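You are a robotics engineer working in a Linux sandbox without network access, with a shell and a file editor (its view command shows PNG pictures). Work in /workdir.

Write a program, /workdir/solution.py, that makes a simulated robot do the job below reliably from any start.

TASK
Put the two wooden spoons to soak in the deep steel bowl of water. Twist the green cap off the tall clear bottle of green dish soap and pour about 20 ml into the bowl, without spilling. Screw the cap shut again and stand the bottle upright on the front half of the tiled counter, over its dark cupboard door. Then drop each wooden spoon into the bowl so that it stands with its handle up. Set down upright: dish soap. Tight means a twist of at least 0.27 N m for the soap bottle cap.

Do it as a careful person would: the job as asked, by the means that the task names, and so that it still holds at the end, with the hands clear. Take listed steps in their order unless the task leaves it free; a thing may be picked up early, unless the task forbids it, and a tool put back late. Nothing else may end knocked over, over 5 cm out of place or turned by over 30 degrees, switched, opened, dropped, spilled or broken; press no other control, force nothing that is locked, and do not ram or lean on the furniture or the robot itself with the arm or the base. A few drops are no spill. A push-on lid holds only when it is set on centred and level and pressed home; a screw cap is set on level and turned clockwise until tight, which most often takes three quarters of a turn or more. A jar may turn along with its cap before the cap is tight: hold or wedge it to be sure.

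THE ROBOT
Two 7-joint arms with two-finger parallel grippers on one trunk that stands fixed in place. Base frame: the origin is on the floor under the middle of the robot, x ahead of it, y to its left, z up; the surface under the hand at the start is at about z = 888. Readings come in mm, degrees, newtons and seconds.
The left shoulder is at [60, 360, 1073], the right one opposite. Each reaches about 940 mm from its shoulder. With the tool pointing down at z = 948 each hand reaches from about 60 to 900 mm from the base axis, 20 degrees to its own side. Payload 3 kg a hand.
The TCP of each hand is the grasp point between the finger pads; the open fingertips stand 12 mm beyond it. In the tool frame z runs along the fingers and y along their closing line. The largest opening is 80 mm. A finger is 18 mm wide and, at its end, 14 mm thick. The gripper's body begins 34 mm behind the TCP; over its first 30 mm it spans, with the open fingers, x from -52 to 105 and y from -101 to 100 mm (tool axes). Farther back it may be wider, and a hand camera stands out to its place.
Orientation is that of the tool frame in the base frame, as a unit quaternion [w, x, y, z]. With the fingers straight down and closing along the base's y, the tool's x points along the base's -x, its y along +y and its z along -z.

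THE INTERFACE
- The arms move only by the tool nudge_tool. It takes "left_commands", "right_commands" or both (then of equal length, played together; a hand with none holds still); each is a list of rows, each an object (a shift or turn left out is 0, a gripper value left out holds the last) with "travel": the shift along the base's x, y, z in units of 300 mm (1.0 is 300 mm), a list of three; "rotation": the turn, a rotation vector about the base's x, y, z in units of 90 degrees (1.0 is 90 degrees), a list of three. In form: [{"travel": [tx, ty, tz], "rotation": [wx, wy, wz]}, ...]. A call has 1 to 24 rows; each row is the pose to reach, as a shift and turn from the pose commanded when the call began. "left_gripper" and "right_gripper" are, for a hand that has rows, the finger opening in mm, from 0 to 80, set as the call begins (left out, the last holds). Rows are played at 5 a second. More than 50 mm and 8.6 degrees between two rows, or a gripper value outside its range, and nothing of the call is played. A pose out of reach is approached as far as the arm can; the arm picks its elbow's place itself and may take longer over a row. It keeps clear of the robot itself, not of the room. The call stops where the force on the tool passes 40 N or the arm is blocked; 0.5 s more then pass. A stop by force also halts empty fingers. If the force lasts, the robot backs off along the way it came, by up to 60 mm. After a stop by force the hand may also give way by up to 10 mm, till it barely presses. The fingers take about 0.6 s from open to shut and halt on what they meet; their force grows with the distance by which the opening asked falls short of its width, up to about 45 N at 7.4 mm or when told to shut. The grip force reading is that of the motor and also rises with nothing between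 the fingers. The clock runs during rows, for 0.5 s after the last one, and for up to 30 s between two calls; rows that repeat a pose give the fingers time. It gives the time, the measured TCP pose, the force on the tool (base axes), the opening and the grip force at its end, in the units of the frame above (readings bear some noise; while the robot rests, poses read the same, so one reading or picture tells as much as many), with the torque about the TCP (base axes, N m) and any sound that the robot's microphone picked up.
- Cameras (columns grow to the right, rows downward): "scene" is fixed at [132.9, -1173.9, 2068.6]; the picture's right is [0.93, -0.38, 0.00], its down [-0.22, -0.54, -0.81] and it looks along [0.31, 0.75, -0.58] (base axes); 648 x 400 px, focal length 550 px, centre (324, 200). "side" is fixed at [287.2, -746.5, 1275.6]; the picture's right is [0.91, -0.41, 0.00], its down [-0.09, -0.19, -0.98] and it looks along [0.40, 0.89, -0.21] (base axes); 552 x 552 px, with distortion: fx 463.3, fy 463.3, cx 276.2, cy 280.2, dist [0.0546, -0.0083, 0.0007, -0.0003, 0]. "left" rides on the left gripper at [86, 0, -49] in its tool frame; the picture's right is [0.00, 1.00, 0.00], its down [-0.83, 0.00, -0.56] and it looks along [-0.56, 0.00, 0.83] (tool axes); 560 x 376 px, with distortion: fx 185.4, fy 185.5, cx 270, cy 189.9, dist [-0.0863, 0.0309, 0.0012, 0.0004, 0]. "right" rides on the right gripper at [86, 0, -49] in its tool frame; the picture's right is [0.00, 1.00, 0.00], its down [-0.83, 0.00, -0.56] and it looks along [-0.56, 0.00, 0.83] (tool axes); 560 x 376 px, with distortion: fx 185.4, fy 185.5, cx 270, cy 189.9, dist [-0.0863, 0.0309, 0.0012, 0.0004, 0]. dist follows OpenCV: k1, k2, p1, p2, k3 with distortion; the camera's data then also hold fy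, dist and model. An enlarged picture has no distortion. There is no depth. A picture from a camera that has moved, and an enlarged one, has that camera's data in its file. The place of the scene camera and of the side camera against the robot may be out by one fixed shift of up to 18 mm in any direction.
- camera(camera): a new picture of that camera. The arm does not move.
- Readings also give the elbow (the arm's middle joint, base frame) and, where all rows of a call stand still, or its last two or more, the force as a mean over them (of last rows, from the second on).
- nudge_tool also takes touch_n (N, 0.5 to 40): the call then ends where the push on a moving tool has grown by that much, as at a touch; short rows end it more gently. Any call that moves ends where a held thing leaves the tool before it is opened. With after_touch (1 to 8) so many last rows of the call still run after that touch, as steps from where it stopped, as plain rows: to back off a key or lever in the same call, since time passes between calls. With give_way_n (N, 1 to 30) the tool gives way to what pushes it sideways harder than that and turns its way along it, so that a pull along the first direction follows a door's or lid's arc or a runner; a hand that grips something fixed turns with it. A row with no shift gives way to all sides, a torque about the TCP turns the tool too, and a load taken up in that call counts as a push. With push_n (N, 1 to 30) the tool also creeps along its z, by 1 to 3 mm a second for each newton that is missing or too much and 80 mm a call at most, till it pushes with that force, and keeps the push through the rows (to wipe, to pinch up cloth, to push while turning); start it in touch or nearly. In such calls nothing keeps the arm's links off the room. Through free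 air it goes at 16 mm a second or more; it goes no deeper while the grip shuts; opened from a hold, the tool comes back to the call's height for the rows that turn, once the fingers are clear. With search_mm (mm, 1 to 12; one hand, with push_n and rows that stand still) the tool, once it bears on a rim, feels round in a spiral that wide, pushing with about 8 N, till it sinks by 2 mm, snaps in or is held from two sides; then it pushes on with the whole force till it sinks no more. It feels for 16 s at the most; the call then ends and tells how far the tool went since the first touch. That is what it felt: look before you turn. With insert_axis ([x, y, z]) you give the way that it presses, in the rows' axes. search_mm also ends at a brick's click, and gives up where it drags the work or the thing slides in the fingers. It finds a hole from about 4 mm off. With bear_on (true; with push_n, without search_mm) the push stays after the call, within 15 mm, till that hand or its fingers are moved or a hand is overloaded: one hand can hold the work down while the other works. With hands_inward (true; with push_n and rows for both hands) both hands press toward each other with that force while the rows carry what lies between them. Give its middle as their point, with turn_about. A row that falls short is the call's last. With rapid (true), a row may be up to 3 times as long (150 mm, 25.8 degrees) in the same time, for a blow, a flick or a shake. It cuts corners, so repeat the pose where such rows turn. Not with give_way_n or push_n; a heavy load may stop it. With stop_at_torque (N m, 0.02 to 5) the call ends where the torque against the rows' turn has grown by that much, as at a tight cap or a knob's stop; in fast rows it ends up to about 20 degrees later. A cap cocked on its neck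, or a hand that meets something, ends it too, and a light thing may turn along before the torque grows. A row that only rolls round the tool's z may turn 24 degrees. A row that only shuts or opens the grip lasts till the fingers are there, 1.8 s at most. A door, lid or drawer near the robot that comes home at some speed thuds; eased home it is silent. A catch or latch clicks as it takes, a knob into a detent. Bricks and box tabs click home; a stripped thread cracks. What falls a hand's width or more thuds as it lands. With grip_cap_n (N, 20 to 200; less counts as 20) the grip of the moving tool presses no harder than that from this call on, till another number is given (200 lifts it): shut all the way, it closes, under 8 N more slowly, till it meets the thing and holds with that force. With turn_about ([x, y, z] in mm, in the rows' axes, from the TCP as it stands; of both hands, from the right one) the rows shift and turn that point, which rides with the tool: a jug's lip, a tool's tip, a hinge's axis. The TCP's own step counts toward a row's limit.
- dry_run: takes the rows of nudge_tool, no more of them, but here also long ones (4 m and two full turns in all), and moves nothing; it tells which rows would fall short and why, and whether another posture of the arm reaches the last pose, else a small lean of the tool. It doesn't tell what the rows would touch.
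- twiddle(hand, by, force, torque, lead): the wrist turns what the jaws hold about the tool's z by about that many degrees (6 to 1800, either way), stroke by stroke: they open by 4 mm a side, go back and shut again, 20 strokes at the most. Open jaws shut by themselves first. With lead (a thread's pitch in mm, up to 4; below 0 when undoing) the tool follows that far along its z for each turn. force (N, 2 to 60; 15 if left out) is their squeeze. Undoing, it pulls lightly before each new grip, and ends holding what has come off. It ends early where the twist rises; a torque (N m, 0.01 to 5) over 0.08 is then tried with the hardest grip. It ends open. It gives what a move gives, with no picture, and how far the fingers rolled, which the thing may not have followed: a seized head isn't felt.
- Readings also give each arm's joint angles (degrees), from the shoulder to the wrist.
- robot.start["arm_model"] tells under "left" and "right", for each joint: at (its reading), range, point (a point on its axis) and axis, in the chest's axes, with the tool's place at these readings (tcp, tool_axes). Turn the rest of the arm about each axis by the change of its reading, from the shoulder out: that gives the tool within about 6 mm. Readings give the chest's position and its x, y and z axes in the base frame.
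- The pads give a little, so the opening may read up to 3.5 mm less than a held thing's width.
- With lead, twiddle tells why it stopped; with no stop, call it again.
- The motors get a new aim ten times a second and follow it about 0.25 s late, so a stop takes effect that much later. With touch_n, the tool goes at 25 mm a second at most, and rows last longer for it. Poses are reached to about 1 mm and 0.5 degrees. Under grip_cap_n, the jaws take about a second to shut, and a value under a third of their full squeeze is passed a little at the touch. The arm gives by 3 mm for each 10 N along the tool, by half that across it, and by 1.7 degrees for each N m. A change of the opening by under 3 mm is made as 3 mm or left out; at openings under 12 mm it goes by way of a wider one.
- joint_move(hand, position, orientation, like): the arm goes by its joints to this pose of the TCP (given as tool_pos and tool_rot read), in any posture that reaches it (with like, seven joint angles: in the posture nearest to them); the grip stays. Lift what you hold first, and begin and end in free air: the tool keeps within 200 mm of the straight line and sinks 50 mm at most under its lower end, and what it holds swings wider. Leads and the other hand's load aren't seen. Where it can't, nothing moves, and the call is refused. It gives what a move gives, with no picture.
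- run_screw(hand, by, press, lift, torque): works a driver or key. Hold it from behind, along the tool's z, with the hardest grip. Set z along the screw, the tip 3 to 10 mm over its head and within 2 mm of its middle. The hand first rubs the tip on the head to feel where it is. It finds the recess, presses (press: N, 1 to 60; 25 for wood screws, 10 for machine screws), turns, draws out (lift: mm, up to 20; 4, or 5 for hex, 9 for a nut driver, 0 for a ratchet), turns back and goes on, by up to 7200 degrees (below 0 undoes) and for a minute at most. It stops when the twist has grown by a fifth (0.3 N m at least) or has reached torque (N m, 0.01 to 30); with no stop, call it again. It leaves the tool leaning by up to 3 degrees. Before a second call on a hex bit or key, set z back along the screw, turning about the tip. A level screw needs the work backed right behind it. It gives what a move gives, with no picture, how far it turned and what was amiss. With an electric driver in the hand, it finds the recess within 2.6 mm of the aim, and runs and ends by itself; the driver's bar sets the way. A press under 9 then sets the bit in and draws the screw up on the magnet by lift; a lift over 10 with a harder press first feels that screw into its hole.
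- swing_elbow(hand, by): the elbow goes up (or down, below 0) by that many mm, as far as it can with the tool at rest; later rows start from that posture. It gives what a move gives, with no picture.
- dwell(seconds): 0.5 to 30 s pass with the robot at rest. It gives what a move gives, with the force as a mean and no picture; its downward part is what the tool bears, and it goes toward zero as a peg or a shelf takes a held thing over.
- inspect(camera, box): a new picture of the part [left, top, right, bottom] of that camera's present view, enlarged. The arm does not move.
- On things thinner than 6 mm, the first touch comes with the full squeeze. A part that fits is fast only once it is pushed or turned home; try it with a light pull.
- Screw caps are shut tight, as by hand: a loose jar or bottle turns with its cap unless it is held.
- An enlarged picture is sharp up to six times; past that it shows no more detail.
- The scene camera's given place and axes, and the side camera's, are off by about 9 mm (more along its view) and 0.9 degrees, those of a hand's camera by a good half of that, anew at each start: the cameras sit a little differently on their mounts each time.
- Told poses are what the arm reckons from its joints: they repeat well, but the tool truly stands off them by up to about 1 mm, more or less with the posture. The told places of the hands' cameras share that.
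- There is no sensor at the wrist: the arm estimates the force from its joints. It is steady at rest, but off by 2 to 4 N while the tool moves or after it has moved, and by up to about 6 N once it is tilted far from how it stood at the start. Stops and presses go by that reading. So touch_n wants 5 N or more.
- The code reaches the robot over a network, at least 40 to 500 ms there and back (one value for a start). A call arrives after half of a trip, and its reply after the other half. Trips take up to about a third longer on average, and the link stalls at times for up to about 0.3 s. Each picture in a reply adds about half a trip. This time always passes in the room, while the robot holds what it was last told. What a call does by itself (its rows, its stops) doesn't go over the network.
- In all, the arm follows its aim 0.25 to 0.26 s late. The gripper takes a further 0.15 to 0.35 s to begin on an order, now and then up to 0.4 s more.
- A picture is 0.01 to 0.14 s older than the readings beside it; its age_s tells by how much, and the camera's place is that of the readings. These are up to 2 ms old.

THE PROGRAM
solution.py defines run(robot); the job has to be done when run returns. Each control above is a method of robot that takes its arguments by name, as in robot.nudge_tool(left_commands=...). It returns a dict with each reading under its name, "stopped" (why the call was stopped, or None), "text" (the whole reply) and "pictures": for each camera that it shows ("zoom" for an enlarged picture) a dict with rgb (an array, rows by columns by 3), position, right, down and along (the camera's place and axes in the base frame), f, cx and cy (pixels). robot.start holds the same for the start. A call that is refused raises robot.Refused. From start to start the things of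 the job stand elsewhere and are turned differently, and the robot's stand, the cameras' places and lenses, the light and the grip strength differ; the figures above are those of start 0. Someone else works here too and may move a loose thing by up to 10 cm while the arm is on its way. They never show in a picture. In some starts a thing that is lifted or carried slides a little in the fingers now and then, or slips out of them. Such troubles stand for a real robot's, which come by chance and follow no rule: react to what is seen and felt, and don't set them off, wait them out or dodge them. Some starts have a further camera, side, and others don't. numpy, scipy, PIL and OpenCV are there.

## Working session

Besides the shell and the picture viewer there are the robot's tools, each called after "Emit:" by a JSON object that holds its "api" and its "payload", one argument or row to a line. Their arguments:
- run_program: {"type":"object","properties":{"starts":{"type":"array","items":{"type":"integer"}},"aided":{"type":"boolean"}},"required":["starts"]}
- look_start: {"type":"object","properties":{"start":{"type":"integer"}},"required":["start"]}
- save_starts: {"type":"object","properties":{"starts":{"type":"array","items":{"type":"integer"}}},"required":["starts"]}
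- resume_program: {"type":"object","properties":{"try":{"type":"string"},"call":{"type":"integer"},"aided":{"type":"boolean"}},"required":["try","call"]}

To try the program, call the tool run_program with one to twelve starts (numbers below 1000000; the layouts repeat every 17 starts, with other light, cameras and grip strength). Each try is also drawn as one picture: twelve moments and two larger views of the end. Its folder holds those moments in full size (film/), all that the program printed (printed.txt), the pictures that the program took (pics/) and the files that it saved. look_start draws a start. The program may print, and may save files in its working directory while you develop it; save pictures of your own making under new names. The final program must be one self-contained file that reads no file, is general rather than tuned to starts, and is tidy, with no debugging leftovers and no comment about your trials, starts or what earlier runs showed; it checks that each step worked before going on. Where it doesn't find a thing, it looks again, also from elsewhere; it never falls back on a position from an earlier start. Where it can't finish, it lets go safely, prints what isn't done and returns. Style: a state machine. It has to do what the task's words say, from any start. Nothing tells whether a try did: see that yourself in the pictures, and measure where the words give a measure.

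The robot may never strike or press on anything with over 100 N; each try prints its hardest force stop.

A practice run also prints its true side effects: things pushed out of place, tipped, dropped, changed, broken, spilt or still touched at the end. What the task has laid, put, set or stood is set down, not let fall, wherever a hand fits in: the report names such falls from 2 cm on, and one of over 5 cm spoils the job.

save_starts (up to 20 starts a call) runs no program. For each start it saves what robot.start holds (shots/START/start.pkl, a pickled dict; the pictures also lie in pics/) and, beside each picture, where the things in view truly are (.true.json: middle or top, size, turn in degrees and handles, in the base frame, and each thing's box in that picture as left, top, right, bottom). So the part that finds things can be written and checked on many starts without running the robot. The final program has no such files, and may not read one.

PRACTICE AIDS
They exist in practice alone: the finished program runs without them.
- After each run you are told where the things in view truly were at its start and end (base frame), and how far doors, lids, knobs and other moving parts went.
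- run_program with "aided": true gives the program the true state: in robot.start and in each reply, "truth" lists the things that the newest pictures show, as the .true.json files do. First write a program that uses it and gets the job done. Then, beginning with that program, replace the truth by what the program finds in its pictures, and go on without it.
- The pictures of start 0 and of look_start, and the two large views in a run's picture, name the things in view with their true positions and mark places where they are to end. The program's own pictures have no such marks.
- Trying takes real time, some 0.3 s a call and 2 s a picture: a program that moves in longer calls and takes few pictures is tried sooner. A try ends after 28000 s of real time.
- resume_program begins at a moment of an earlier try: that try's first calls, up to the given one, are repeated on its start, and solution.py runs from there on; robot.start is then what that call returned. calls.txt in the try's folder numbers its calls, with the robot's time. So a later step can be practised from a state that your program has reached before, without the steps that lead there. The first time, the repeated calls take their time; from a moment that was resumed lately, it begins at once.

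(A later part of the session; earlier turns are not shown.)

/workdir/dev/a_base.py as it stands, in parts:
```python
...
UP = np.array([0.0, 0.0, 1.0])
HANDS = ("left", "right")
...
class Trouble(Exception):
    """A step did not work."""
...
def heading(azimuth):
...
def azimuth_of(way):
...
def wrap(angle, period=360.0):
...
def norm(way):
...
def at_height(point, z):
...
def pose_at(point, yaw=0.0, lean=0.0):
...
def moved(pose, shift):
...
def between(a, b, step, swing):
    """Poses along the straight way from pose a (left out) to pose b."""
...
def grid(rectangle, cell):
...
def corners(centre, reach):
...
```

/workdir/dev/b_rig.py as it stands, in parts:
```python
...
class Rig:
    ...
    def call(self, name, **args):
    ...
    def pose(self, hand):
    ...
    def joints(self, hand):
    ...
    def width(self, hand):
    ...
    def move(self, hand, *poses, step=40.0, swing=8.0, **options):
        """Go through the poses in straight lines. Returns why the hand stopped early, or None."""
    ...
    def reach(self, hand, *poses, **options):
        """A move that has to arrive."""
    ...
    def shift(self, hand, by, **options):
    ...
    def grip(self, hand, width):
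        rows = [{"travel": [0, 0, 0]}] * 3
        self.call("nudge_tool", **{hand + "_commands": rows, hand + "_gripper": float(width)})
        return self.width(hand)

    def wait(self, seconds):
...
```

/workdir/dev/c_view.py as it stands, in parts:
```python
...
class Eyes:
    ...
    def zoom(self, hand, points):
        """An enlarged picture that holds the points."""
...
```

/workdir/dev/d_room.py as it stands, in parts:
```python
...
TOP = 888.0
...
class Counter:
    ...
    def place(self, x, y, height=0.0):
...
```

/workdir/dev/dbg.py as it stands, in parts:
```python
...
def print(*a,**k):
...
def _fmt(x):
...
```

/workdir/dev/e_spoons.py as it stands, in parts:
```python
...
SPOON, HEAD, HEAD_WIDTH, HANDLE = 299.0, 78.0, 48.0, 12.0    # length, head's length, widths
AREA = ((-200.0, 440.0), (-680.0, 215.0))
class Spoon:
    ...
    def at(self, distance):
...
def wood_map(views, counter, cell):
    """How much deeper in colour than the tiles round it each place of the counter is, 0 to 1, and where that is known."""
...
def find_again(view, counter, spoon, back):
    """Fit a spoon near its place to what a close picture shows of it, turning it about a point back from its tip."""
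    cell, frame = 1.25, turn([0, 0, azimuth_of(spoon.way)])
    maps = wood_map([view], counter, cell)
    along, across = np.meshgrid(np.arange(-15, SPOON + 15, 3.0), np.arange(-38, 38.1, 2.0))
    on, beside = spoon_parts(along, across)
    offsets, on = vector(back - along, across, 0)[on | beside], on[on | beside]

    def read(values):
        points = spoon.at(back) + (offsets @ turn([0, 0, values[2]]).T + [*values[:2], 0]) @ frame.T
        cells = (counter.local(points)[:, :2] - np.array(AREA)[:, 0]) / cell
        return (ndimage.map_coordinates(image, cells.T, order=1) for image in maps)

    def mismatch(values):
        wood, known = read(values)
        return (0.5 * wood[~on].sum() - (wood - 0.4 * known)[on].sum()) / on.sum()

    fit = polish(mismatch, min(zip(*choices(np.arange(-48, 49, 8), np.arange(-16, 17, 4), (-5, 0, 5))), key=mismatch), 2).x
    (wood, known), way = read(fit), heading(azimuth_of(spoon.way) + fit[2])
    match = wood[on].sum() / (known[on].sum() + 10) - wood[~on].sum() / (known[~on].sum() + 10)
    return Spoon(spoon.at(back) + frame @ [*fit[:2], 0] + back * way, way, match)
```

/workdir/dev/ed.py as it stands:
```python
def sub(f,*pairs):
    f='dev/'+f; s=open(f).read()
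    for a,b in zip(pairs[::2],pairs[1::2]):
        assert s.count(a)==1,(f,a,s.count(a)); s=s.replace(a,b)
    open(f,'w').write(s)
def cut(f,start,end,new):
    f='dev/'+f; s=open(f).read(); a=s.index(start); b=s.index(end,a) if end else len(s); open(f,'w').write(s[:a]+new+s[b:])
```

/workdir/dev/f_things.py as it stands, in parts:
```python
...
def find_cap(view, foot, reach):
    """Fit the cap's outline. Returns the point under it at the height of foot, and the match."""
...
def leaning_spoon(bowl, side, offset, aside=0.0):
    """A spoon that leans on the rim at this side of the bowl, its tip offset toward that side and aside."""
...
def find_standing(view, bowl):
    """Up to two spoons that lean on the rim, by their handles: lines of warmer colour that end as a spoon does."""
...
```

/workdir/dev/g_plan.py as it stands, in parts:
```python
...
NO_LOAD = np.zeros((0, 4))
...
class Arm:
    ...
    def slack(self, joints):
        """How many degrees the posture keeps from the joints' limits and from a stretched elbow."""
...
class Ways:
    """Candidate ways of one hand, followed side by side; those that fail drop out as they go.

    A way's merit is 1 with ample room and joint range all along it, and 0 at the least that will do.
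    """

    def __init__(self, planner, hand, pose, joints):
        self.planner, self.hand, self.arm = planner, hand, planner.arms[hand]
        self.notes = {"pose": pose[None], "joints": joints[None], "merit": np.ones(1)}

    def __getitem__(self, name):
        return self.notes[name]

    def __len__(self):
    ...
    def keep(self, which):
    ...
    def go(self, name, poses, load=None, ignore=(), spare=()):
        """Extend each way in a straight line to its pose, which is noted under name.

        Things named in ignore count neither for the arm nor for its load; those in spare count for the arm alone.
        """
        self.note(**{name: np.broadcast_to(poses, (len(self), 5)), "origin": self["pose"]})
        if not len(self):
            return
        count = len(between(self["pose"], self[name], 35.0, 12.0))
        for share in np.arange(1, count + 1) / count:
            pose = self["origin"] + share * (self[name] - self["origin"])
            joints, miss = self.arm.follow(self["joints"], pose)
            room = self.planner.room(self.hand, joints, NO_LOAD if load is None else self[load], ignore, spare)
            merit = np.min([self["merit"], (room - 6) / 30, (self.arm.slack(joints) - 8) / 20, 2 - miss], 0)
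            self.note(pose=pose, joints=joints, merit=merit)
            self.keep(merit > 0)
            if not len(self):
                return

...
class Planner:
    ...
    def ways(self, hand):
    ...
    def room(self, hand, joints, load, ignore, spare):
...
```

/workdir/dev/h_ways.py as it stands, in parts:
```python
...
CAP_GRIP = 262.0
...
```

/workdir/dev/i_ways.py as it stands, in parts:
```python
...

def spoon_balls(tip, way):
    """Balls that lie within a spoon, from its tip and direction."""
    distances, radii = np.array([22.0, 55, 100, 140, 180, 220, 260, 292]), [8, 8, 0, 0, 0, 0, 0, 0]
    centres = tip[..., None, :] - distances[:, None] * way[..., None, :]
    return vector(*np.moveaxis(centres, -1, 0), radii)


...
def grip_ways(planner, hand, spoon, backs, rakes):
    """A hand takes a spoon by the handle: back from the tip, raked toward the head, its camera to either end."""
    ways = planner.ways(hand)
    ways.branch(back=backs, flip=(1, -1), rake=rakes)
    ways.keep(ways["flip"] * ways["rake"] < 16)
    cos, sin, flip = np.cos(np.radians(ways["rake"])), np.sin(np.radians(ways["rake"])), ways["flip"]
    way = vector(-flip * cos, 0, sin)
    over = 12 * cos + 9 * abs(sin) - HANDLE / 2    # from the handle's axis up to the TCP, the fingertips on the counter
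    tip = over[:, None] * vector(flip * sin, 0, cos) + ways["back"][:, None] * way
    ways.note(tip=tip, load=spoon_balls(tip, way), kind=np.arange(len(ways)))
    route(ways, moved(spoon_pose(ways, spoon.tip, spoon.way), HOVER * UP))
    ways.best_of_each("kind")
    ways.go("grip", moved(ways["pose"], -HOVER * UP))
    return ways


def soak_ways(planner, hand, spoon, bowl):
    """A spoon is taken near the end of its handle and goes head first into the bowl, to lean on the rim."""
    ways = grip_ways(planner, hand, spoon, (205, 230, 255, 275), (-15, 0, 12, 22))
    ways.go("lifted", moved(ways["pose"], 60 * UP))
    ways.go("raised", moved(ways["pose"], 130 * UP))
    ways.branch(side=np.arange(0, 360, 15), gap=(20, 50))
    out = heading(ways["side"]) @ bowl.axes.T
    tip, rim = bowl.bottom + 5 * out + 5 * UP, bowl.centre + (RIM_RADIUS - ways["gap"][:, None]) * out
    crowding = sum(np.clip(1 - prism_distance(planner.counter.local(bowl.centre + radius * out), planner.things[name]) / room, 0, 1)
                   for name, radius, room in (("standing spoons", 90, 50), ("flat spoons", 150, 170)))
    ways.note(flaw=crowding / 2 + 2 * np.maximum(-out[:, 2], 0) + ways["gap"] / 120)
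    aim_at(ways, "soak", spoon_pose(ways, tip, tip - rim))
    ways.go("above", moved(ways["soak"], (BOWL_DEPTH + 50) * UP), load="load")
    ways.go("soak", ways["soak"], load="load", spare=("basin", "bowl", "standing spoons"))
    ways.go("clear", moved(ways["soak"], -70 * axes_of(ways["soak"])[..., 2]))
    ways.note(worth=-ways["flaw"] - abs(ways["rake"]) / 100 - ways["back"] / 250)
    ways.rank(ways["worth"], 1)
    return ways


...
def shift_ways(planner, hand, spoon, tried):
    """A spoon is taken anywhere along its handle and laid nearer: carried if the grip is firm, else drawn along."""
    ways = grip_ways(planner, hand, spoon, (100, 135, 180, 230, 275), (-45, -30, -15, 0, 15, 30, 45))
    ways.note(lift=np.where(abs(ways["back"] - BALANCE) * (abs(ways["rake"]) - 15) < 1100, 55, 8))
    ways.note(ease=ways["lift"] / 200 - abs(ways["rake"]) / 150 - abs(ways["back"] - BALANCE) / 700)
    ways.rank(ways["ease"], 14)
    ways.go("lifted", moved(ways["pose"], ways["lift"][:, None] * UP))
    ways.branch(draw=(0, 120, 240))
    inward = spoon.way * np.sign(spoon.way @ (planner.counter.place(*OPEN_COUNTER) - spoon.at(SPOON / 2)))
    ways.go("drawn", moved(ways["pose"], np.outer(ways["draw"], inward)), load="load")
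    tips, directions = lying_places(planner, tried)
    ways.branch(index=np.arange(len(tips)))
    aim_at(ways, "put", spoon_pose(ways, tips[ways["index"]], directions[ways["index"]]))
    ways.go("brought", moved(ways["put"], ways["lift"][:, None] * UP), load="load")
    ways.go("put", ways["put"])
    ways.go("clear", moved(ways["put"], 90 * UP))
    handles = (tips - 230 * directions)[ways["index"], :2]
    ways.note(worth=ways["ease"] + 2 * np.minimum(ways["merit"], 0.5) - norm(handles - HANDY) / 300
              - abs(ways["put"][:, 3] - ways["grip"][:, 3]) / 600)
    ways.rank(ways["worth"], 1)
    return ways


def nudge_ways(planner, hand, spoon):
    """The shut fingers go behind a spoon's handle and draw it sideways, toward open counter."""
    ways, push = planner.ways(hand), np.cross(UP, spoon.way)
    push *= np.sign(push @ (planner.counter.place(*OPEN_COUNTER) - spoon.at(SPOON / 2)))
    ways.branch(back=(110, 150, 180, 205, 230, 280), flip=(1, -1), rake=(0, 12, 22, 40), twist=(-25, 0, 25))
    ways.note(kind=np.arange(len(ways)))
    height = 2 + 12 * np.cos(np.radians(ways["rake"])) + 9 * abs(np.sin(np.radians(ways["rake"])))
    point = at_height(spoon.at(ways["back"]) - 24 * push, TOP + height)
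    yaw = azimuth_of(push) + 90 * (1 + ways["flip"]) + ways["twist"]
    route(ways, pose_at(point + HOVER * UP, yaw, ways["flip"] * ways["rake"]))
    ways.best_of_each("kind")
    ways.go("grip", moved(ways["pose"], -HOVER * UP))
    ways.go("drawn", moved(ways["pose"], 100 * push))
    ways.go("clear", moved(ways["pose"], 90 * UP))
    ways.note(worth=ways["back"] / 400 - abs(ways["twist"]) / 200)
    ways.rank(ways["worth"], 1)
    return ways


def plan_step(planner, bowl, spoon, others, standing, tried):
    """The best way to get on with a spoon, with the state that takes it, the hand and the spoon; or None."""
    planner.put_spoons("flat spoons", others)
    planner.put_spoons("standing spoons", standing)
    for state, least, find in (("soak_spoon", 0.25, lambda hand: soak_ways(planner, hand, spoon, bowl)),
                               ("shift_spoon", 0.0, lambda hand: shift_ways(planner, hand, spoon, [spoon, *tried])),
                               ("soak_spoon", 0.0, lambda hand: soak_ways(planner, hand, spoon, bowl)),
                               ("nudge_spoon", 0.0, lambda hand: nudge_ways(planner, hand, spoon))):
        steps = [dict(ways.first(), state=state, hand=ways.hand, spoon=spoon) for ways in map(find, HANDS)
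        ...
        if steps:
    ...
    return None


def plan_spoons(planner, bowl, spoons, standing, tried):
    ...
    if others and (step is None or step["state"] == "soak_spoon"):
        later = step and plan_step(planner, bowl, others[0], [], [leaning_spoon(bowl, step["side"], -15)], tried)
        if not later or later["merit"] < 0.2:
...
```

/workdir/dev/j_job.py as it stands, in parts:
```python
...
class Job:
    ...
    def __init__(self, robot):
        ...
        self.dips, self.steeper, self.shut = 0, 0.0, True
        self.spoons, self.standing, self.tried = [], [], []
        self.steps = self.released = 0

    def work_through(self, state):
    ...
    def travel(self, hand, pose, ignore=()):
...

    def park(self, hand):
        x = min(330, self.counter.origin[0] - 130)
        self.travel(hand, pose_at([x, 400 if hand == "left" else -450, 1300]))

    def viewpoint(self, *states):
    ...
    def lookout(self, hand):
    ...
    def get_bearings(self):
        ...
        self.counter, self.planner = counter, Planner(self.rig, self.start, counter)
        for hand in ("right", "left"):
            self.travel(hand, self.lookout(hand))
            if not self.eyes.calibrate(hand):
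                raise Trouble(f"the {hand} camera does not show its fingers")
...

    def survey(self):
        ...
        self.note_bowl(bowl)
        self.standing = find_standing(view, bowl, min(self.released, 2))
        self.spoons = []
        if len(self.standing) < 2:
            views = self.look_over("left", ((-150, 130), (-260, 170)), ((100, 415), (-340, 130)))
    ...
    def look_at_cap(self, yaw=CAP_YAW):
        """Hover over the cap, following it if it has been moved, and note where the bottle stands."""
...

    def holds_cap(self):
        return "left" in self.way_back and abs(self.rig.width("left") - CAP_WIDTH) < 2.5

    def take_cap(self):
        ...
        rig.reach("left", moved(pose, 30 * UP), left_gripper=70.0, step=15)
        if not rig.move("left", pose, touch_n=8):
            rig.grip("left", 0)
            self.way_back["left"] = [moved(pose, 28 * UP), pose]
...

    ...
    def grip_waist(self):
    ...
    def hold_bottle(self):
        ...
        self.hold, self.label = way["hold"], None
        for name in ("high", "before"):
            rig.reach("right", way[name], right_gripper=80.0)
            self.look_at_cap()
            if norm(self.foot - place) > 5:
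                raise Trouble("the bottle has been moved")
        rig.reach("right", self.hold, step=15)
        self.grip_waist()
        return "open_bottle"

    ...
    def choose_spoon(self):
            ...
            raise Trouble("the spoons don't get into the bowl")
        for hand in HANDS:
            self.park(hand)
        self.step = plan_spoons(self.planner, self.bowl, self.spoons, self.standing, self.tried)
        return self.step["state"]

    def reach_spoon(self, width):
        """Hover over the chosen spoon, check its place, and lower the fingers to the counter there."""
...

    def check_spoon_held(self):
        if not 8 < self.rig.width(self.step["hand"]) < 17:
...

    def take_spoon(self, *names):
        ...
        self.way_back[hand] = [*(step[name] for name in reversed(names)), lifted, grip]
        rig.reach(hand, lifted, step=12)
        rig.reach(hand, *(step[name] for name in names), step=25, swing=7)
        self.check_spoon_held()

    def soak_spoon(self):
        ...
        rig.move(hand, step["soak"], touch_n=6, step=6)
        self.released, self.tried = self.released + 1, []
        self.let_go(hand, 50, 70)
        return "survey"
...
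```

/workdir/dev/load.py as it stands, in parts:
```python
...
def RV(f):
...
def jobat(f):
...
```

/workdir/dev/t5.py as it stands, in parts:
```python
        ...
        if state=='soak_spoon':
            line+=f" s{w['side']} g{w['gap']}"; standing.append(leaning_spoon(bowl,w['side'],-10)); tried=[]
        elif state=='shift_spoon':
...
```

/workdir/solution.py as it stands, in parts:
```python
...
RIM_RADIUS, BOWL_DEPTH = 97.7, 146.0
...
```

View /workdir/v/st.png

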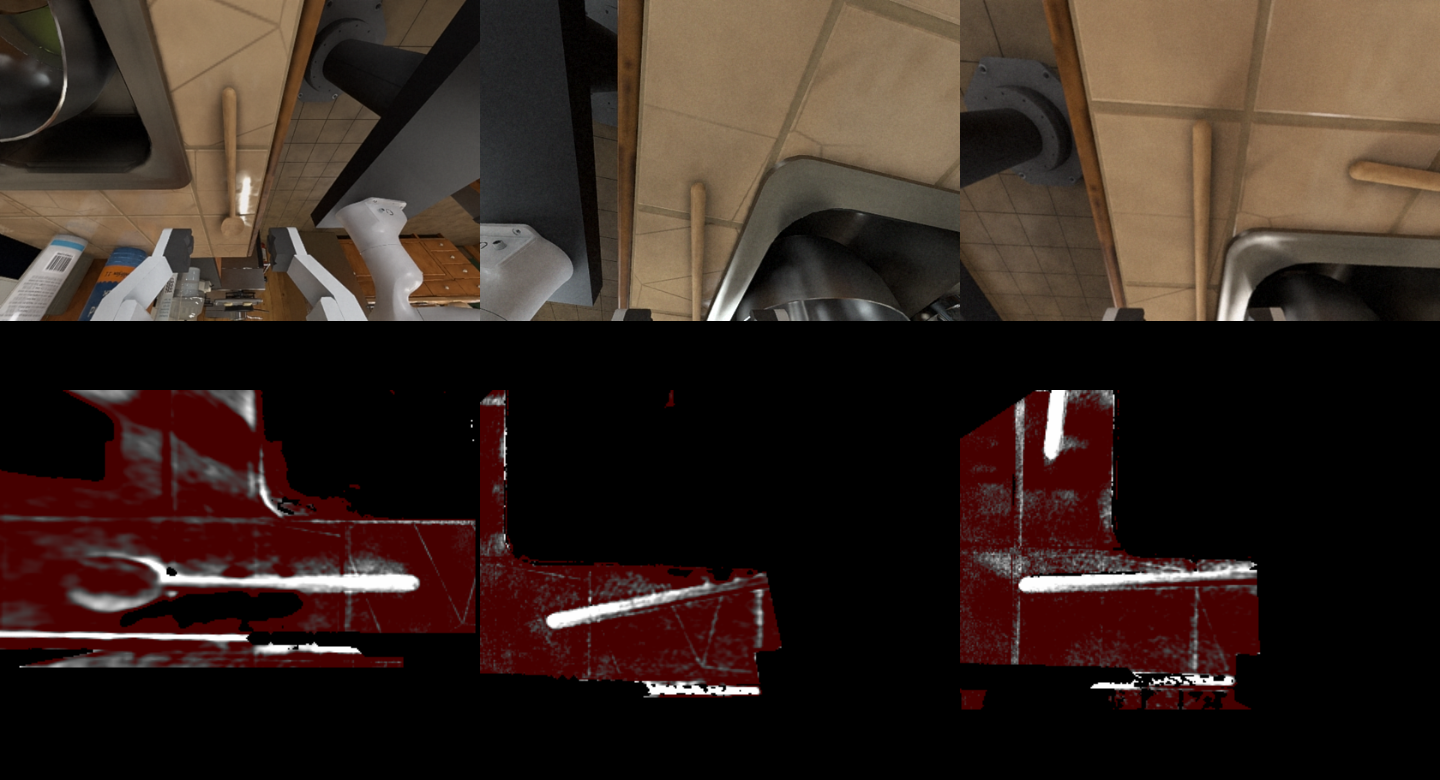

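```bash
cd /workdir && python3 - <<'EOF'
exec(open('dev/ed.py').read())
sub('e_spoons.py','''    maps = wood_map([view], counter, cell)
''','''    near = norm(counter.place(*grid(AREA, cell)) - spoon.at(back)) < 125
    maps = [image * near for image in wood_map([view], counter, cell)]
''','''    """Fit a spoon near its place to what a close picture shows of it, turning it about a point back from its tip."""''','''    """Fit a spoon near its place to what a close picture shows round a point this far back from its tip."""''')
sub('b_rig.py','''        rows = [{"travel": [0, 0, 0]}] * 3
        self.call("nudge_tool", **{hand + "_commands": rows, hand + "_gripper": float(width)})
        return self.width(hand)
''','''        """Set the opening; fingers that catch on what is under them are raised a little. Returns the opening."""
        for _ in range(4):
            rows = [{"travel": [0, 0, 0]}] * 3
            if not self.call("nudge_tool", **{hand + "_commands": rows, hand + "_gripper": float(width)})["stopped"]:
                break
            self.shift(hand, 1.2 * UP)
        return self.width(hand)
''')
sub('g_plan.py','''        self.planner, self.hand, self.arm = planner, hand, planner.arms[hand]
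''','''        self.planner, self.hand, self.arm = planner, hand, planner.arms[hand]
        self.start_pose, self.start_joints = pose, joints[None]
''','''        count = len(between(self["pose"], self[name], 35.0, 12.0))
''','''        count = len(between(self["pose"], self[name], 35.0, 12.0))
        cramped = 12 - self.planner.room(self.hand, self.start_joints, NO_LOAD, ignore, spare)[0]
        least_slack = min(8, self.arm.slack(self.start_joints)[0] - 3)
''','''            merit = np.min([self["merit"], (room - 6) / 30, (self.arm.slack(joints) - 8) / 20, 2 - miss], 0)
''','''            room += np.maximum(cramped - norm(pose[:, :3] - self.start_pose[:3]) / 8, 0)
            merit = np.min([self["merit"], (room - 6) / 30, (self.arm.slack(joints) - least_slack) / 20, 2 - miss], 0)
''','''    A way's merit is 1 with ample room and joint range all along it, and 0 at the least that will do.
''','''    A way's merit is 1 with ample room and joint range all along it, and 0 at the least that will do.
    A hand that stands cramped at the start may go on if it gains room.
''')
sub('i_ways.py','''    over = 12 * cos + 9 * abs(sin) - HANDLE / 2    # from the handle's axis up to the TCP, the fingertips on the counter
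''','''    over = skimming(ways["rake"]) - HANDLE / 2
''','''def spoon_balls(''','''def skimming(rake):
    """The TCP's height with the fingertips just clear of the counter."""
    return 1.5 + 12 * np.cos(np.radians(rake)) + 9 * abs(np.sin(np.radians(rake)))


def spoon_balls(''','''    height = 2 + 12 * np.cos(np.radians(ways["rake"])) + 9 * abs(np.sin(np.radians(ways["rake"])))
    point = at_height(spoon.at(ways["back"]) - 24 * push, TOP + height)
''','''    point = at_height(spoon.at(ways["back"]) - 24 * push, TOP + 1 + skimming(ways["rake"]))
''','''def soak_ways(planner, hand, spoon, bowl):
    """A spoon is taken near the end of its handle and goes head first into the bowl, to lean on the rim."""
''','''def soak_ways(planner, hand, spoon, bowl, steep):
    """A spoon is taken near the end of its handle and goes head first into the bowl, to lean on the rim.

    It stands steeper, and stays so, on the high side of a tilted bowl: steep allows no other.
    """
''','''    out = heading(ways["side"]) @ bowl.axes.T
    tip, rim = bowl.bottom + 5 * out + 5 * UP, bowl.centre + (RIM_RADIUS - ways["gap"][:, None]) * out
''','''    rise = heading(ways["side"]) @ bowl.axes[2]
    ways.keep((rise >= 0.4 * rise.max(initial=0) - 0.02) | (not steep))
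    out = heading(ways["side"]) @ bowl.axes.T
    tip, rim = bowl.bottom - 12 * out, bowl.centre + (RIM_RADIUS - ways["gap"][:, None]) * out
''','''2 * np.maximum(-out[:, 2], 0)''','''2 * (0.15 - out[:, 2])''','''(205, 230, 255, 275), (-15, 0, 12, 22)''','''(205, 230, 250, 270), (-15, 0, 12, 22)''',
'''(100, 135, 180, 230, 275), (-45''','''(100, 135, 180, 230, 270), (-45''',
'''("soak_spoon", 0.25, lambda hand: soak_ways(planner, hand, spoon, bowl))''','''("soak_spoon", 0.25, lambda hand: soak_ways(planner, hand, spoon, bowl, len(tried) < 2))''',
'''("soak_spoon", 0.0, lambda hand: soak_ways(planner, hand, spoon, bowl))''','''("soak_spoon", 0.0, lambda hand: soak_ways(planner, hand, spoon, bowl, False))''',
'''leaning_spoon(bowl, step["side"], -15)''','''leaning_spoon(bowl, step["side"], -30)''')
sub('t5.py',"leaning_spoon(bowl,w['side'],-10)","leaning_spoon(bowl,w['side'],-30)")
sub('j_job.py','''        for hand in ("right", "left"):
            self.travel(hand, self.lookout(hand))
        views = [''','''        for hand in self.lower_first():
            self.travel(hand, self.lookout(hand))
        views = [''','''    def park(self, hand):
        x = min(330, self.counter.origin[0] - 130)
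        self.travel(hand, pose_at([x, 400 if hand == "left" else -450, 1300]))
''','''    def lower_first(self):
        return sorted(HANDS, key=lambda hand: self.rig.pose(hand)[2])

    def park(self):
        x = min(330, self.counter.origin[0] - 130)
        for hand in self.lower_first():
            self.travel(hand, pose_at([x, 400 if hand == "left" else -450, 1300]))
''','''        for hand in HANDS:
            self.park(hand)
        self.step =''','''        self.park()
        self.step =''','''        for hand in HANDS:
            self.park(hand)
        return "report"''','''        self.park()
        return "report"''','''        self.standing = find_standing(view, bowl, min(self.released, 2))
        self.spoons = []
''','''        self.standing, self.spoons = find_standing(view, bowl), []
''','''        self.steps = self.released = 0
''','''        self.steps = 0
''','''        self.released, self.tried = self.released + 1, []
''','''        self.tried = []
''','''        if not rig.move("left", pose, touch_n=8):
''','''        if not rig.move("left", pose, touch_n=8) and self.cap_in_place():
''','''    def holds_cap(self):
''','''    def cap_in_place(self):
        """Whether the left hand, where it is, sees the cap as last noted."""
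        foot, match = find_cap(self.eyes.zoom("left", corners(self.foot + CAP_GRIP * UP, [34, 34, 10])), self.foot, 20)
        return match > 0.35 and norm(foot - self.foot) < 6

    def holds_cap(self):
''','''        for name in ("high", "before"):
            rig.reach("right", way[name], right_gripper=80.0)
            self.look_at_cap()
            if norm(self.foot - place) > 5:
                raise Trouble("the bottle has been moved")
        rig.reach("right", self.hold, step=15)
        self.grip_waist()
''','''        rig.reach("right", way["high"], right_gripper=80.0)
        for name in ("before", "hold"):
            rig.reach("right", way[name], step=20)
            if not self.cap_in_place():
                raise Trouble("the bottle has been moved")
        self.grip_waist()
''')
cut('j_job.py','    def reach_spoon','    def check_spoon_held','''    def look_at_spoon(self, spoon, leeway):
        """The chosen spoon as the hand over it sees it, which has to be near where it was."""
        hand, back = self.step["hand"], self.step["back"]
        found = find_again(self.eyes.zoom(hand, corners(spoon.at(back), [100, 100, 0])), self.counter, spoon, back)
        if found.match < 0.33 or norm(found.at(back) - spoon.at(back)) > leeway:
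            raise Trouble("the spoon is no longer where it lay")
        return found

    def reach_spoon(self, width):
        """Hover over the chosen spoon and lower the fingers to the counter there, checking its place on the way."""
        rig, step = self.rig, self.step
        hand, spoon, back = step["hand"], step["spoon"], step["back"]
        rig.reach(hand, step["up"], step["over"], step["end"], **{hand + "_gripper": width})
        found = self.look_at_spoon(spoon, 25)
        grip = moved(step["grip"], found.at(back) - spoon.at(back))
        grip[3] += wrap(azimuth_of(found.way) - azimuth_of(spoon.way))
        rig.reach(hand, moved(grip, 25 * UP), step=25)
        rig.move(hand, grip, touch_n=8, step=5)
        if rig.pose(hand)[2] > grip[2] + 3:
            raise Trouble("the fingers met something above the counter")
        self.look_at_spoon(found, 12)
        return grip

''')
sub('j_job.py','''        rig.reach(hand, lifted, step=12)
''','''        rig.reach(hand, lifted, step=12)
        self.check_spoon_held()
''')
EOF
sh build.sh; python3 /tmp/s.py; cat > /tmp/s.py <<'EOF'
exec(open('dev/load.py').read())
for f in sorted(glob.glob('runs/025*/v*reach_spoon*')):
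    v=RV(f); j=jobat(f); t=time.time()
    print(f[5:20],_fmt(j.step['spoon']),_fmt(find_again(v,j.counter,j.step['spoon'],j.step['back'])),j.step['back'],j.step['flip'],'%.1f'%(time.time()-t))
EOF
python3 /tmp/s.py; (python3 dev/t5.py 0 1 2 3 4 5 6 7 8 > /tmp/a.txt 2>&1 &  python3 dev/t5.py 9 10 11 12 13 14 15 16 > /tmp/b.txt 2>&1; wait); cat /tmp/a.txt /tmp/b.txt
```

```text
1744 solution.py
025_start0/v118 Spoon[865.1 115.6 894. ] az -4 p -0 m 0.56 Spoon[901.3 112.8 894. ] az -5 p -0 m 0.69 280 -1 0.2
025_start0/v136 Spoon[515.3  27.6 894. ] az -92 p -0 m 0.75 Spoon[515.5  26.6 894. ] az -91 p -0 m 0.81 255 -1 0.3
025_start0/v160 Spoon[864.7  77.6 894. ] az 25 p -0 m 0.50 Spoon[863.5  74.5 894. ] az 25 p -0 m 0.77 180 -1 0.3
025_start0/v183 Spoon[532.1  37.1 894. ] az 90 p -0 m 0.77 Spoon[533.9  37.  894. ] az 90 p -0 m 0.70 255 1 0.2
025_start3/v116 Spoon[ 596.4 -236.8  894. ] az 103 p -0 m 0.66 Spoon[ 597.7 -236.9  894. ] az 102 p -0 m 0.80 275 1 0.2
025_start3/v134 Spoon[ 595.5 -181.9  894. ] az 100 p -0 m 0.73 Spoon[ 594.4 -178.9  894. ] az 101 p -0 m 0.75 275 -1 0.2
025_start3/v158 Spoon[ 596. -182.  894.] az 101 p -0 m 0.72 Spoon[ 594.6 -177.8  894. ] az 101 p -0 m 0.76 275 -1 0.2
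025_start3/v182 Spoon[828.  121.9 894. ] az -0 p -0 m 0.76 Spoon[826.8 122.6 894. ] az 1 p -0 m 0.89 275 1 0.2
025_start3/v203 Spoon[581.8 -81.7 894. ] az 90 p -0 m 0.83 Spoon[583.5 -80.1 894. ] az 90 p -0 m 0.79 275 1 0.2
025_start4/v117 Spoon[663.3  11.2 894. ] az -87 p -0 m 0.71 Spoon[672.2  10.5 894. ] az -85 p -0 m 0.67 230 1 0.2
025_start4/v138 Spoon[624.3 -78.8 894. ] az -89 p -0 m 0.74 Spoon[628.2 -80.9 894. ] az -88 p -0 m 0.82 275 -1 0.2
025_start4/v161 Spoon[909.8 121.6 894. ] az -5 p -0 m 0.80 Spoon[919.7 125.7 894. ] az -6 p -0 m 0.72 135 -1 0.2
025_start6/v143 Spoon[ 367.9 -203.5  894. ] az -78 p -0 m 0.76 Spoon[ 366.4 -204.2  894. ] az -78 p -0 m 0.63 275 1 0.2
025_start6/v167 Spoon[ 368.  -203.8  894. ] az -78 p -0 m 0.76 Spoon[ 366.8 -204.9  894. ] az -78 p -0 m 0.63 275 1 0.2
L0 G[630. 200.] foot[30. 50.]
   soak_ r [-116. -168.] -91 m0.68 d270 f-1 r12 s60 g20
   shift l [237. -87.] -3 m0.56 d230 f-1 r0 lift55 draw0
   soak_ r [ -95. -240.] 90 m0.31 d270 f-1 r12 s105 g20  6s
L1 G[630. 250.] foot[10. 70.]
   soak_ r [ -86. -395.] 74 m0.96 d270 f1 r0 s60 g50
   shift l [ 159. -114.] -171 m0.57 d135 f-1 r0 lift55 draw120
   soak_ r [ -95. -330.] 90 m0.91 d270 f-1 r22 s90 g20  9s
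L2 G[680. 150.] foot[-10.  90.]
   soak_ r [-116. -364.] -90 m1.00 d270 f-1 r22 s60 g20
   shift l [227. -94.] 175 m0.76 d100 f1 r-30 lift55 draw0
   soak_ r [ -95. -160.] -90 m0.68 d270 f-1 r12 s90 g20  5s
L3 G[680. 250.] foot[-30.  50.]
   soak_ r [ -84. -485.] 103 m0.85 d270 f-1 r22 s60 g20
   shift r [ 146. -128.] 1 m0.93 d270 f1 r15 lift55 draw0
   soak_ r [ -95. -330.] 90 m0.51 d270 f-1 r12 s90 g20  8s
L4 G[730. 250.] foot[-70.  70.]
   shift l [ -63. -239.] -87 m1.00 d230 f1 r0 lift55 draw0
   soak_ r [ -95. -330.] -90 m0.66 d270 f-1 r12 s60 g50
   shift l [ 189. -128.] -5 m1.00 d230 f-1 r15 lift55 draw0
   soak_ r [ -95. -160.] 90 m0.53 d250 f1 r12 s45 g50  9s
L5 G[680. 200.] foot[-30.  70.]
   shift l [ -79. -261.] 70 m1.00 d100 f-1 r0 lift55 draw0
   soak_ r [ -95. -330.] 90 m1.00 d270 f-1 r22 s75 g20
   shift l [ 231. -136.] -12 m0.87 d270 f-1 r15 lift55 draw0
   soak_ r [ -95. -160.] 90 m0.49 d270 f-1 r22 s45 g20  10s
L6 G[430. 150.] foot[70. 50.]
   soak_ r [ -65. -356.] -79 m0.92 d270 f1 r12 s90 g20
   nudge r [ 353. -195.] -77 m0.22 d205 f1 r22
   soak_ r [ 309. -218.] -48 m0.66 d270 f1 r0 s60 g20  11s
L7 G[630. 150.] foot[30. 50.]
   soak_ r [ -97. -325.] 70 m0.85 d270 f1 r0 s60 g20
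   shift l [ 193. -150.] 178 m0.57 d100 f-1 r-15 lift55 draw240
   soak_ r [ -95. -330.] 90 m0.91 d270 f-1 r22 s90 g20  7s
L8 G[680. 150.] foot[-10.  90.]
   soak_ r [-124. -314.] 91 m1.00 d270 f-1 r22 s60 g20
   shift r [135. -87.] -114 m0.32 d100 f-1 r-15 lift55 draw0
   soak_ r [ -95. -330.] -90 m0.68 d270 f-1 r12 s90 g20  6s
L9 G[680. 200.] foot[-10.  90.]
   shift l [ 244. -138.] -177 m0.97 d100 f1 r-45 lift55 draw120
   soak_ r [-132. -285.] -89 m1.00 d270 f-1 r22 s60 g20
   shift r [ 20. -70.] -180 m0.97 d100 f1 r-45 lift55 draw240
   soak_ r [ -95. -330.] 90 m0.68 d270 f-1 r12 s90 g20  15s
L10 G[630. 250.] foot[10. 70.]
   soak_ r [ -91. -217.] 71 m0.63 d250 f1 r0 s60 g50
   shift l [ 192. -119.] -176 m0.57 d100 f-1 r0 lift55 draw240
   soak_ r [ -95. -330.] 90 m0.91 d270 f-1 r22 s90 g20  8s
L11 G[730. 200.] foot[-50.  90.]
   soak_ r [-131. -260.] 97 m0.66 d270 f-1 r12 s60 g50
   shift l [ 178. -127.] 179 m1.00 d100 f1 r-30 lift55 draw0
   shift r [ -95. -160.] -90 m1.00 d230 f-1 r0 lift55 draw0
   soak_ r [ -95. -330.] -90 m1.00 d270 f-1 r22 s60 g50  9s
L12 G[680. 250.] foot[-10.  70.]
   shift l [-129. -202.] 84 m1.00 d100 f-1 r0 lift55 draw0
   soak_ r [ -95. -330.] 90 m0.87 d270 f-1 r22 s60 g20
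   shift l [ 230. -140.] -17 m0.71 d270 f-1 r0 lift55 draw0
   soak_ r [ -95. -330.] 90 m0.51 d270 f-1 r12 s90 g20  9s
L13 G[630. 200.] foot[30. 50.]
   shift l [-103. -350.] 108 m1.00 d135 f-1 r0 lift55 draw0
   soak_ r [ -95. -240.] 90 m0.35 d250 f1 r12 s60 g20
   shift l [148. -74.] -129 m0.53 d100 f-1 r0 lift55 draw240
   soak_ r [ -95. -240.] 90 m0.31 d270 f-1 r12 s105 g20  12s
L14 G[730. 150.] foot[-70.  90.]
   soak_ r [ -97. -419.] -73 m0.66 d270 f-1 r12 s45 g20
   shift r [ 182. -111.] 14 m0.91 d270 f1 r15 lift55 draw0
   soak_ r [ -95. -330.] 90 m1.00 d270 f-1 r22 s60 g50  7s
L15 G[680. 250.] foot[-10.  70.]
   soak_ r [-108. -269.] 94 m0.41 d270 f-1 r12 s45 g20
   shift l [125. -41.] 85 m0.26 d180 f-1 r0 lift55 draw120
   soak_ r [ -95. -330.] 90 m0.68 d270 f-1 r12 s75 g20  6s
L16 G[630. 200.] foot[-30.  90.]
   soak_ r [ -83. -233.] -111 m0.68 d270 f-1 r12 s45 g20
   shift l [ 87. -19.] 97 m0.72 d270 f-1 r0 lift55 draw0
   soak_ r [ -95. -330.] 90 m1.00 d270 f-1 r22 s105 g20  9s
```

```bash
cd /workdir && ls && ls dev && wc -l dev/[a-z]_*.py
```

```text
build.sh
dev
lg.sh
log.txt
mont.py
pics
resume.sh
runs
shots
solution.py
start0
truth.py
v
a_base.py
b_rig.py
c_view.py
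d_room.py
dbg.py
e_spoons.py
ed.py
f_things.py
fake.py
g_plan.py
h_ways.py
i_ways.py
j_job.py
load.py
old
t1.py
t2.py
t3.py
t4.py
t5.py
t6.py
   95 dev/a_base.py
   67 dev/b_rig.py
  107 dev/c_view.py
   57 dev/d_room.py
  119 dev/e_spoons.py
  228 dev/f_things.py
  193 dev/g_plan.py
  115 dev/h_ways.py
  160 dev/i_ways.py
  518 dev/j_job.py
 1659 total
```

```bash
cd /workdir && cat dev/a_base.py dev/b_rig.py
```

```text
import cv2
import numpy as np
from scipy import ndimage, optimize, spatial
from scipy.spatial.transform import Rotation

# Lengths are in mm, angles in degrees, volumes in ml; places are in the base frame.
# A pose is [x, y, z, yaw, lean]: fingers down and the camera facing yaw, swung toward yaw by lean.
UP = np.array([0.0, 0.0, 1.0])
HANDS = ("left", "right")
CAMERA_AT = np.array([86.0, 0.0, -49.0])    # a hand camera's place in its tool frame


class Trouble(Exception):
    """A step did not work."""


# ---------------------------------------------------------------- geometry

def turn(vector):
    return Rotation.from_rotvec(np.radians(vector)).as_matrix()


def turn_of(matrix):
    return np.degrees(Rotation.from_matrix(matrix).as_rotvec())


def vector(*parts):
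    return np.stack(np.broadcast_arrays(*parts), -1).astype(float)


def heading(azimuth):
    return vector(np.cos(np.radians(azimuth)), np.sin(np.radians(azimuth)), 0)


def azimuth_of(way):
    return np.degrees(np.arctan2(way[..., 1], way[..., 0]))


def wrap(angle, period=360.0):
    return (angle + period / 2) % period - period / 2


def norm(way):
    return np.linalg.norm(way, axis=-1)


def at_height(point, z):
    return vector(point[..., 0], point[..., 1], z)


def pose_at(point, yaw=0.0, lean=0.0):
    return vector(*np.moveaxis(np.asarray(point), -1, 0), yaw, lean)


def moved(pose, shift):
    return pose_at(pose[..., :3] + shift, pose[..., 3], pose[..., 4])


def axes_of(pose):
    """The tool's x, y and z axes, as the columns of a matrix."""
    ahead, lean = heading(pose[..., 3]), np.radians(pose[..., 4:])
    return np.stack([-np.cos(lean) * ahead - np.sin(lean) * UP, np.cross(UP, ahead),
                     np.sin(lean) * ahead - np.cos(lean) * UP], -1)


def carrying(point, target, yaw, lean):
    """The pose that brings a point of the tool frame to the target."""
    pose = pose_at(target, yaw, lean)
    return moved(pose, -(axes_of(pose) @ np.asarray(point, float)[..., None])[..., 0])


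def between(a, b, step, swing):
    """Poses along the straight way from pose a (left out) to pose b."""
    change = b - a
    count = np.max(np.maximum(norm(change[..., :3]) / step, norm(change[..., 3:]) / swing))
    return [a + change * share for share in np.linspace(0, 1, max(int(np.ceil(count)), 1) + 1)[1:]]


def choices(*options):
    """Every combination of the options, as one flat array for each."""
    return [values.ravel() for values in np.meshgrid(*options, indexing="ij")]


def grid(rectangle, cell):
    return np.meshgrid(*(np.arange(low, high, cell) for low, high in rectangle), indexing="ij")


def corners(centre, reach):
    return centre + vector(*choices((-1, 1), (-1, 1), (-1, 1))) * reach


def polish(cost, guess, steps):
    """The nearest minimum of cost."""
    simplex = np.array(guess) + np.eye(len(guess) + 1, len(guess)) * steps
    return optimize.minimize(cost, guess, method="Nelder-Mead", options={"initial_simplex": simplex, "xatol": 0.02})


# ---------------------------------------------------------------- the robot

class Rig:
    """The robot's controls in terms of poses."""

    def __init__(self, robot):
        self.robot, self.now = robot, robot.start
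        self.yaw = dict.fromkeys(HANDS, 0.0)

    def call(self, name, **args):
        reply = getattr(self.robot, name)(**args)
        if "left_tool_pos" in reply:
            self.now = reply
        return reply

    def tool(self, hand):
        w, x, y, z = self.now[hand + "_tool_rot"]
        return np.array(self.now[hand + "_tool_pos"], float), Rotation.from_quat([x, y, z, w]).as_matrix()

    def pose(self, hand):
        point, axes = self.tool(hand)
        yaw = self.yaw[hand] + wrap(azimuth_of(axes[:, 1]) - 90 - self.yaw[hand])
        return pose_at(point, yaw, np.degrees(np.arctan2(axes[:, 2] @ heading(yaw), -axes[2, 2])))

    def joints(self, hand):
        return np.array(self.now[hand + "_joint angles"], float)

    def width(self, hand):
        return self.now[hand + "_grip_width"]

    def move(self, hand, *poses, step=40.0, swing=8.0, **options):
        """Go through the poses in straight lines. Returns why the hand stopped early, or None."""
        poses = [self.pose(hand), *poses]
        way = [pose for a, b in zip(poses, poses[1:]) for pose in between(a, b, step, swing)] + poses[-1:]
        while way:
            point, axes = self.tool(hand)
            part, way = way[:20], way[20:]
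            rows = [{"travel": ((pose[:3] - point) / 300).tolist(),
                     "rotation": (turn_of(axes_of(pose) @ axes.T) / 90).tolist()} for pose in part]
            stopped = self.call("nudge_tool", **{hand + "_commands": rows}, **options)["stopped"]
            self.yaw[hand] = part[-1][3]
            if stopped:
                return stopped
        return None

    def reach(self, hand, *poses, **options):
        """A move that has to arrive."""
        stopped = self.move(hand, *poses, **options)
        if stopped or norm(self.pose(hand)[:3] - poses[-1][:3]) > 8:
            raise Trouble(f"the {hand} hand did not arrive ({stopped or 'out of reach'})")

    def shift(self, hand, by, **options):
        return self.move(hand, moved(self.pose(hand), by), **options)

    def grip(self, hand, width):
        """Set the opening; fingers that catch on what is under them are raised a little. Returns the opening."""
        for _ in range(4):
            rows = [{"travel": [0, 0, 0]}] * 3
            if not self.call("nudge_tool", **{hand + "_commands": rows, hand + "_gripper": float(width)})["stopped"]:
                break
            self.shift(hand, 1.2 * UP)
        return self.width(hand)

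    def wait(self, seconds):
        self.call("dwell", seconds=float(seconds))
```

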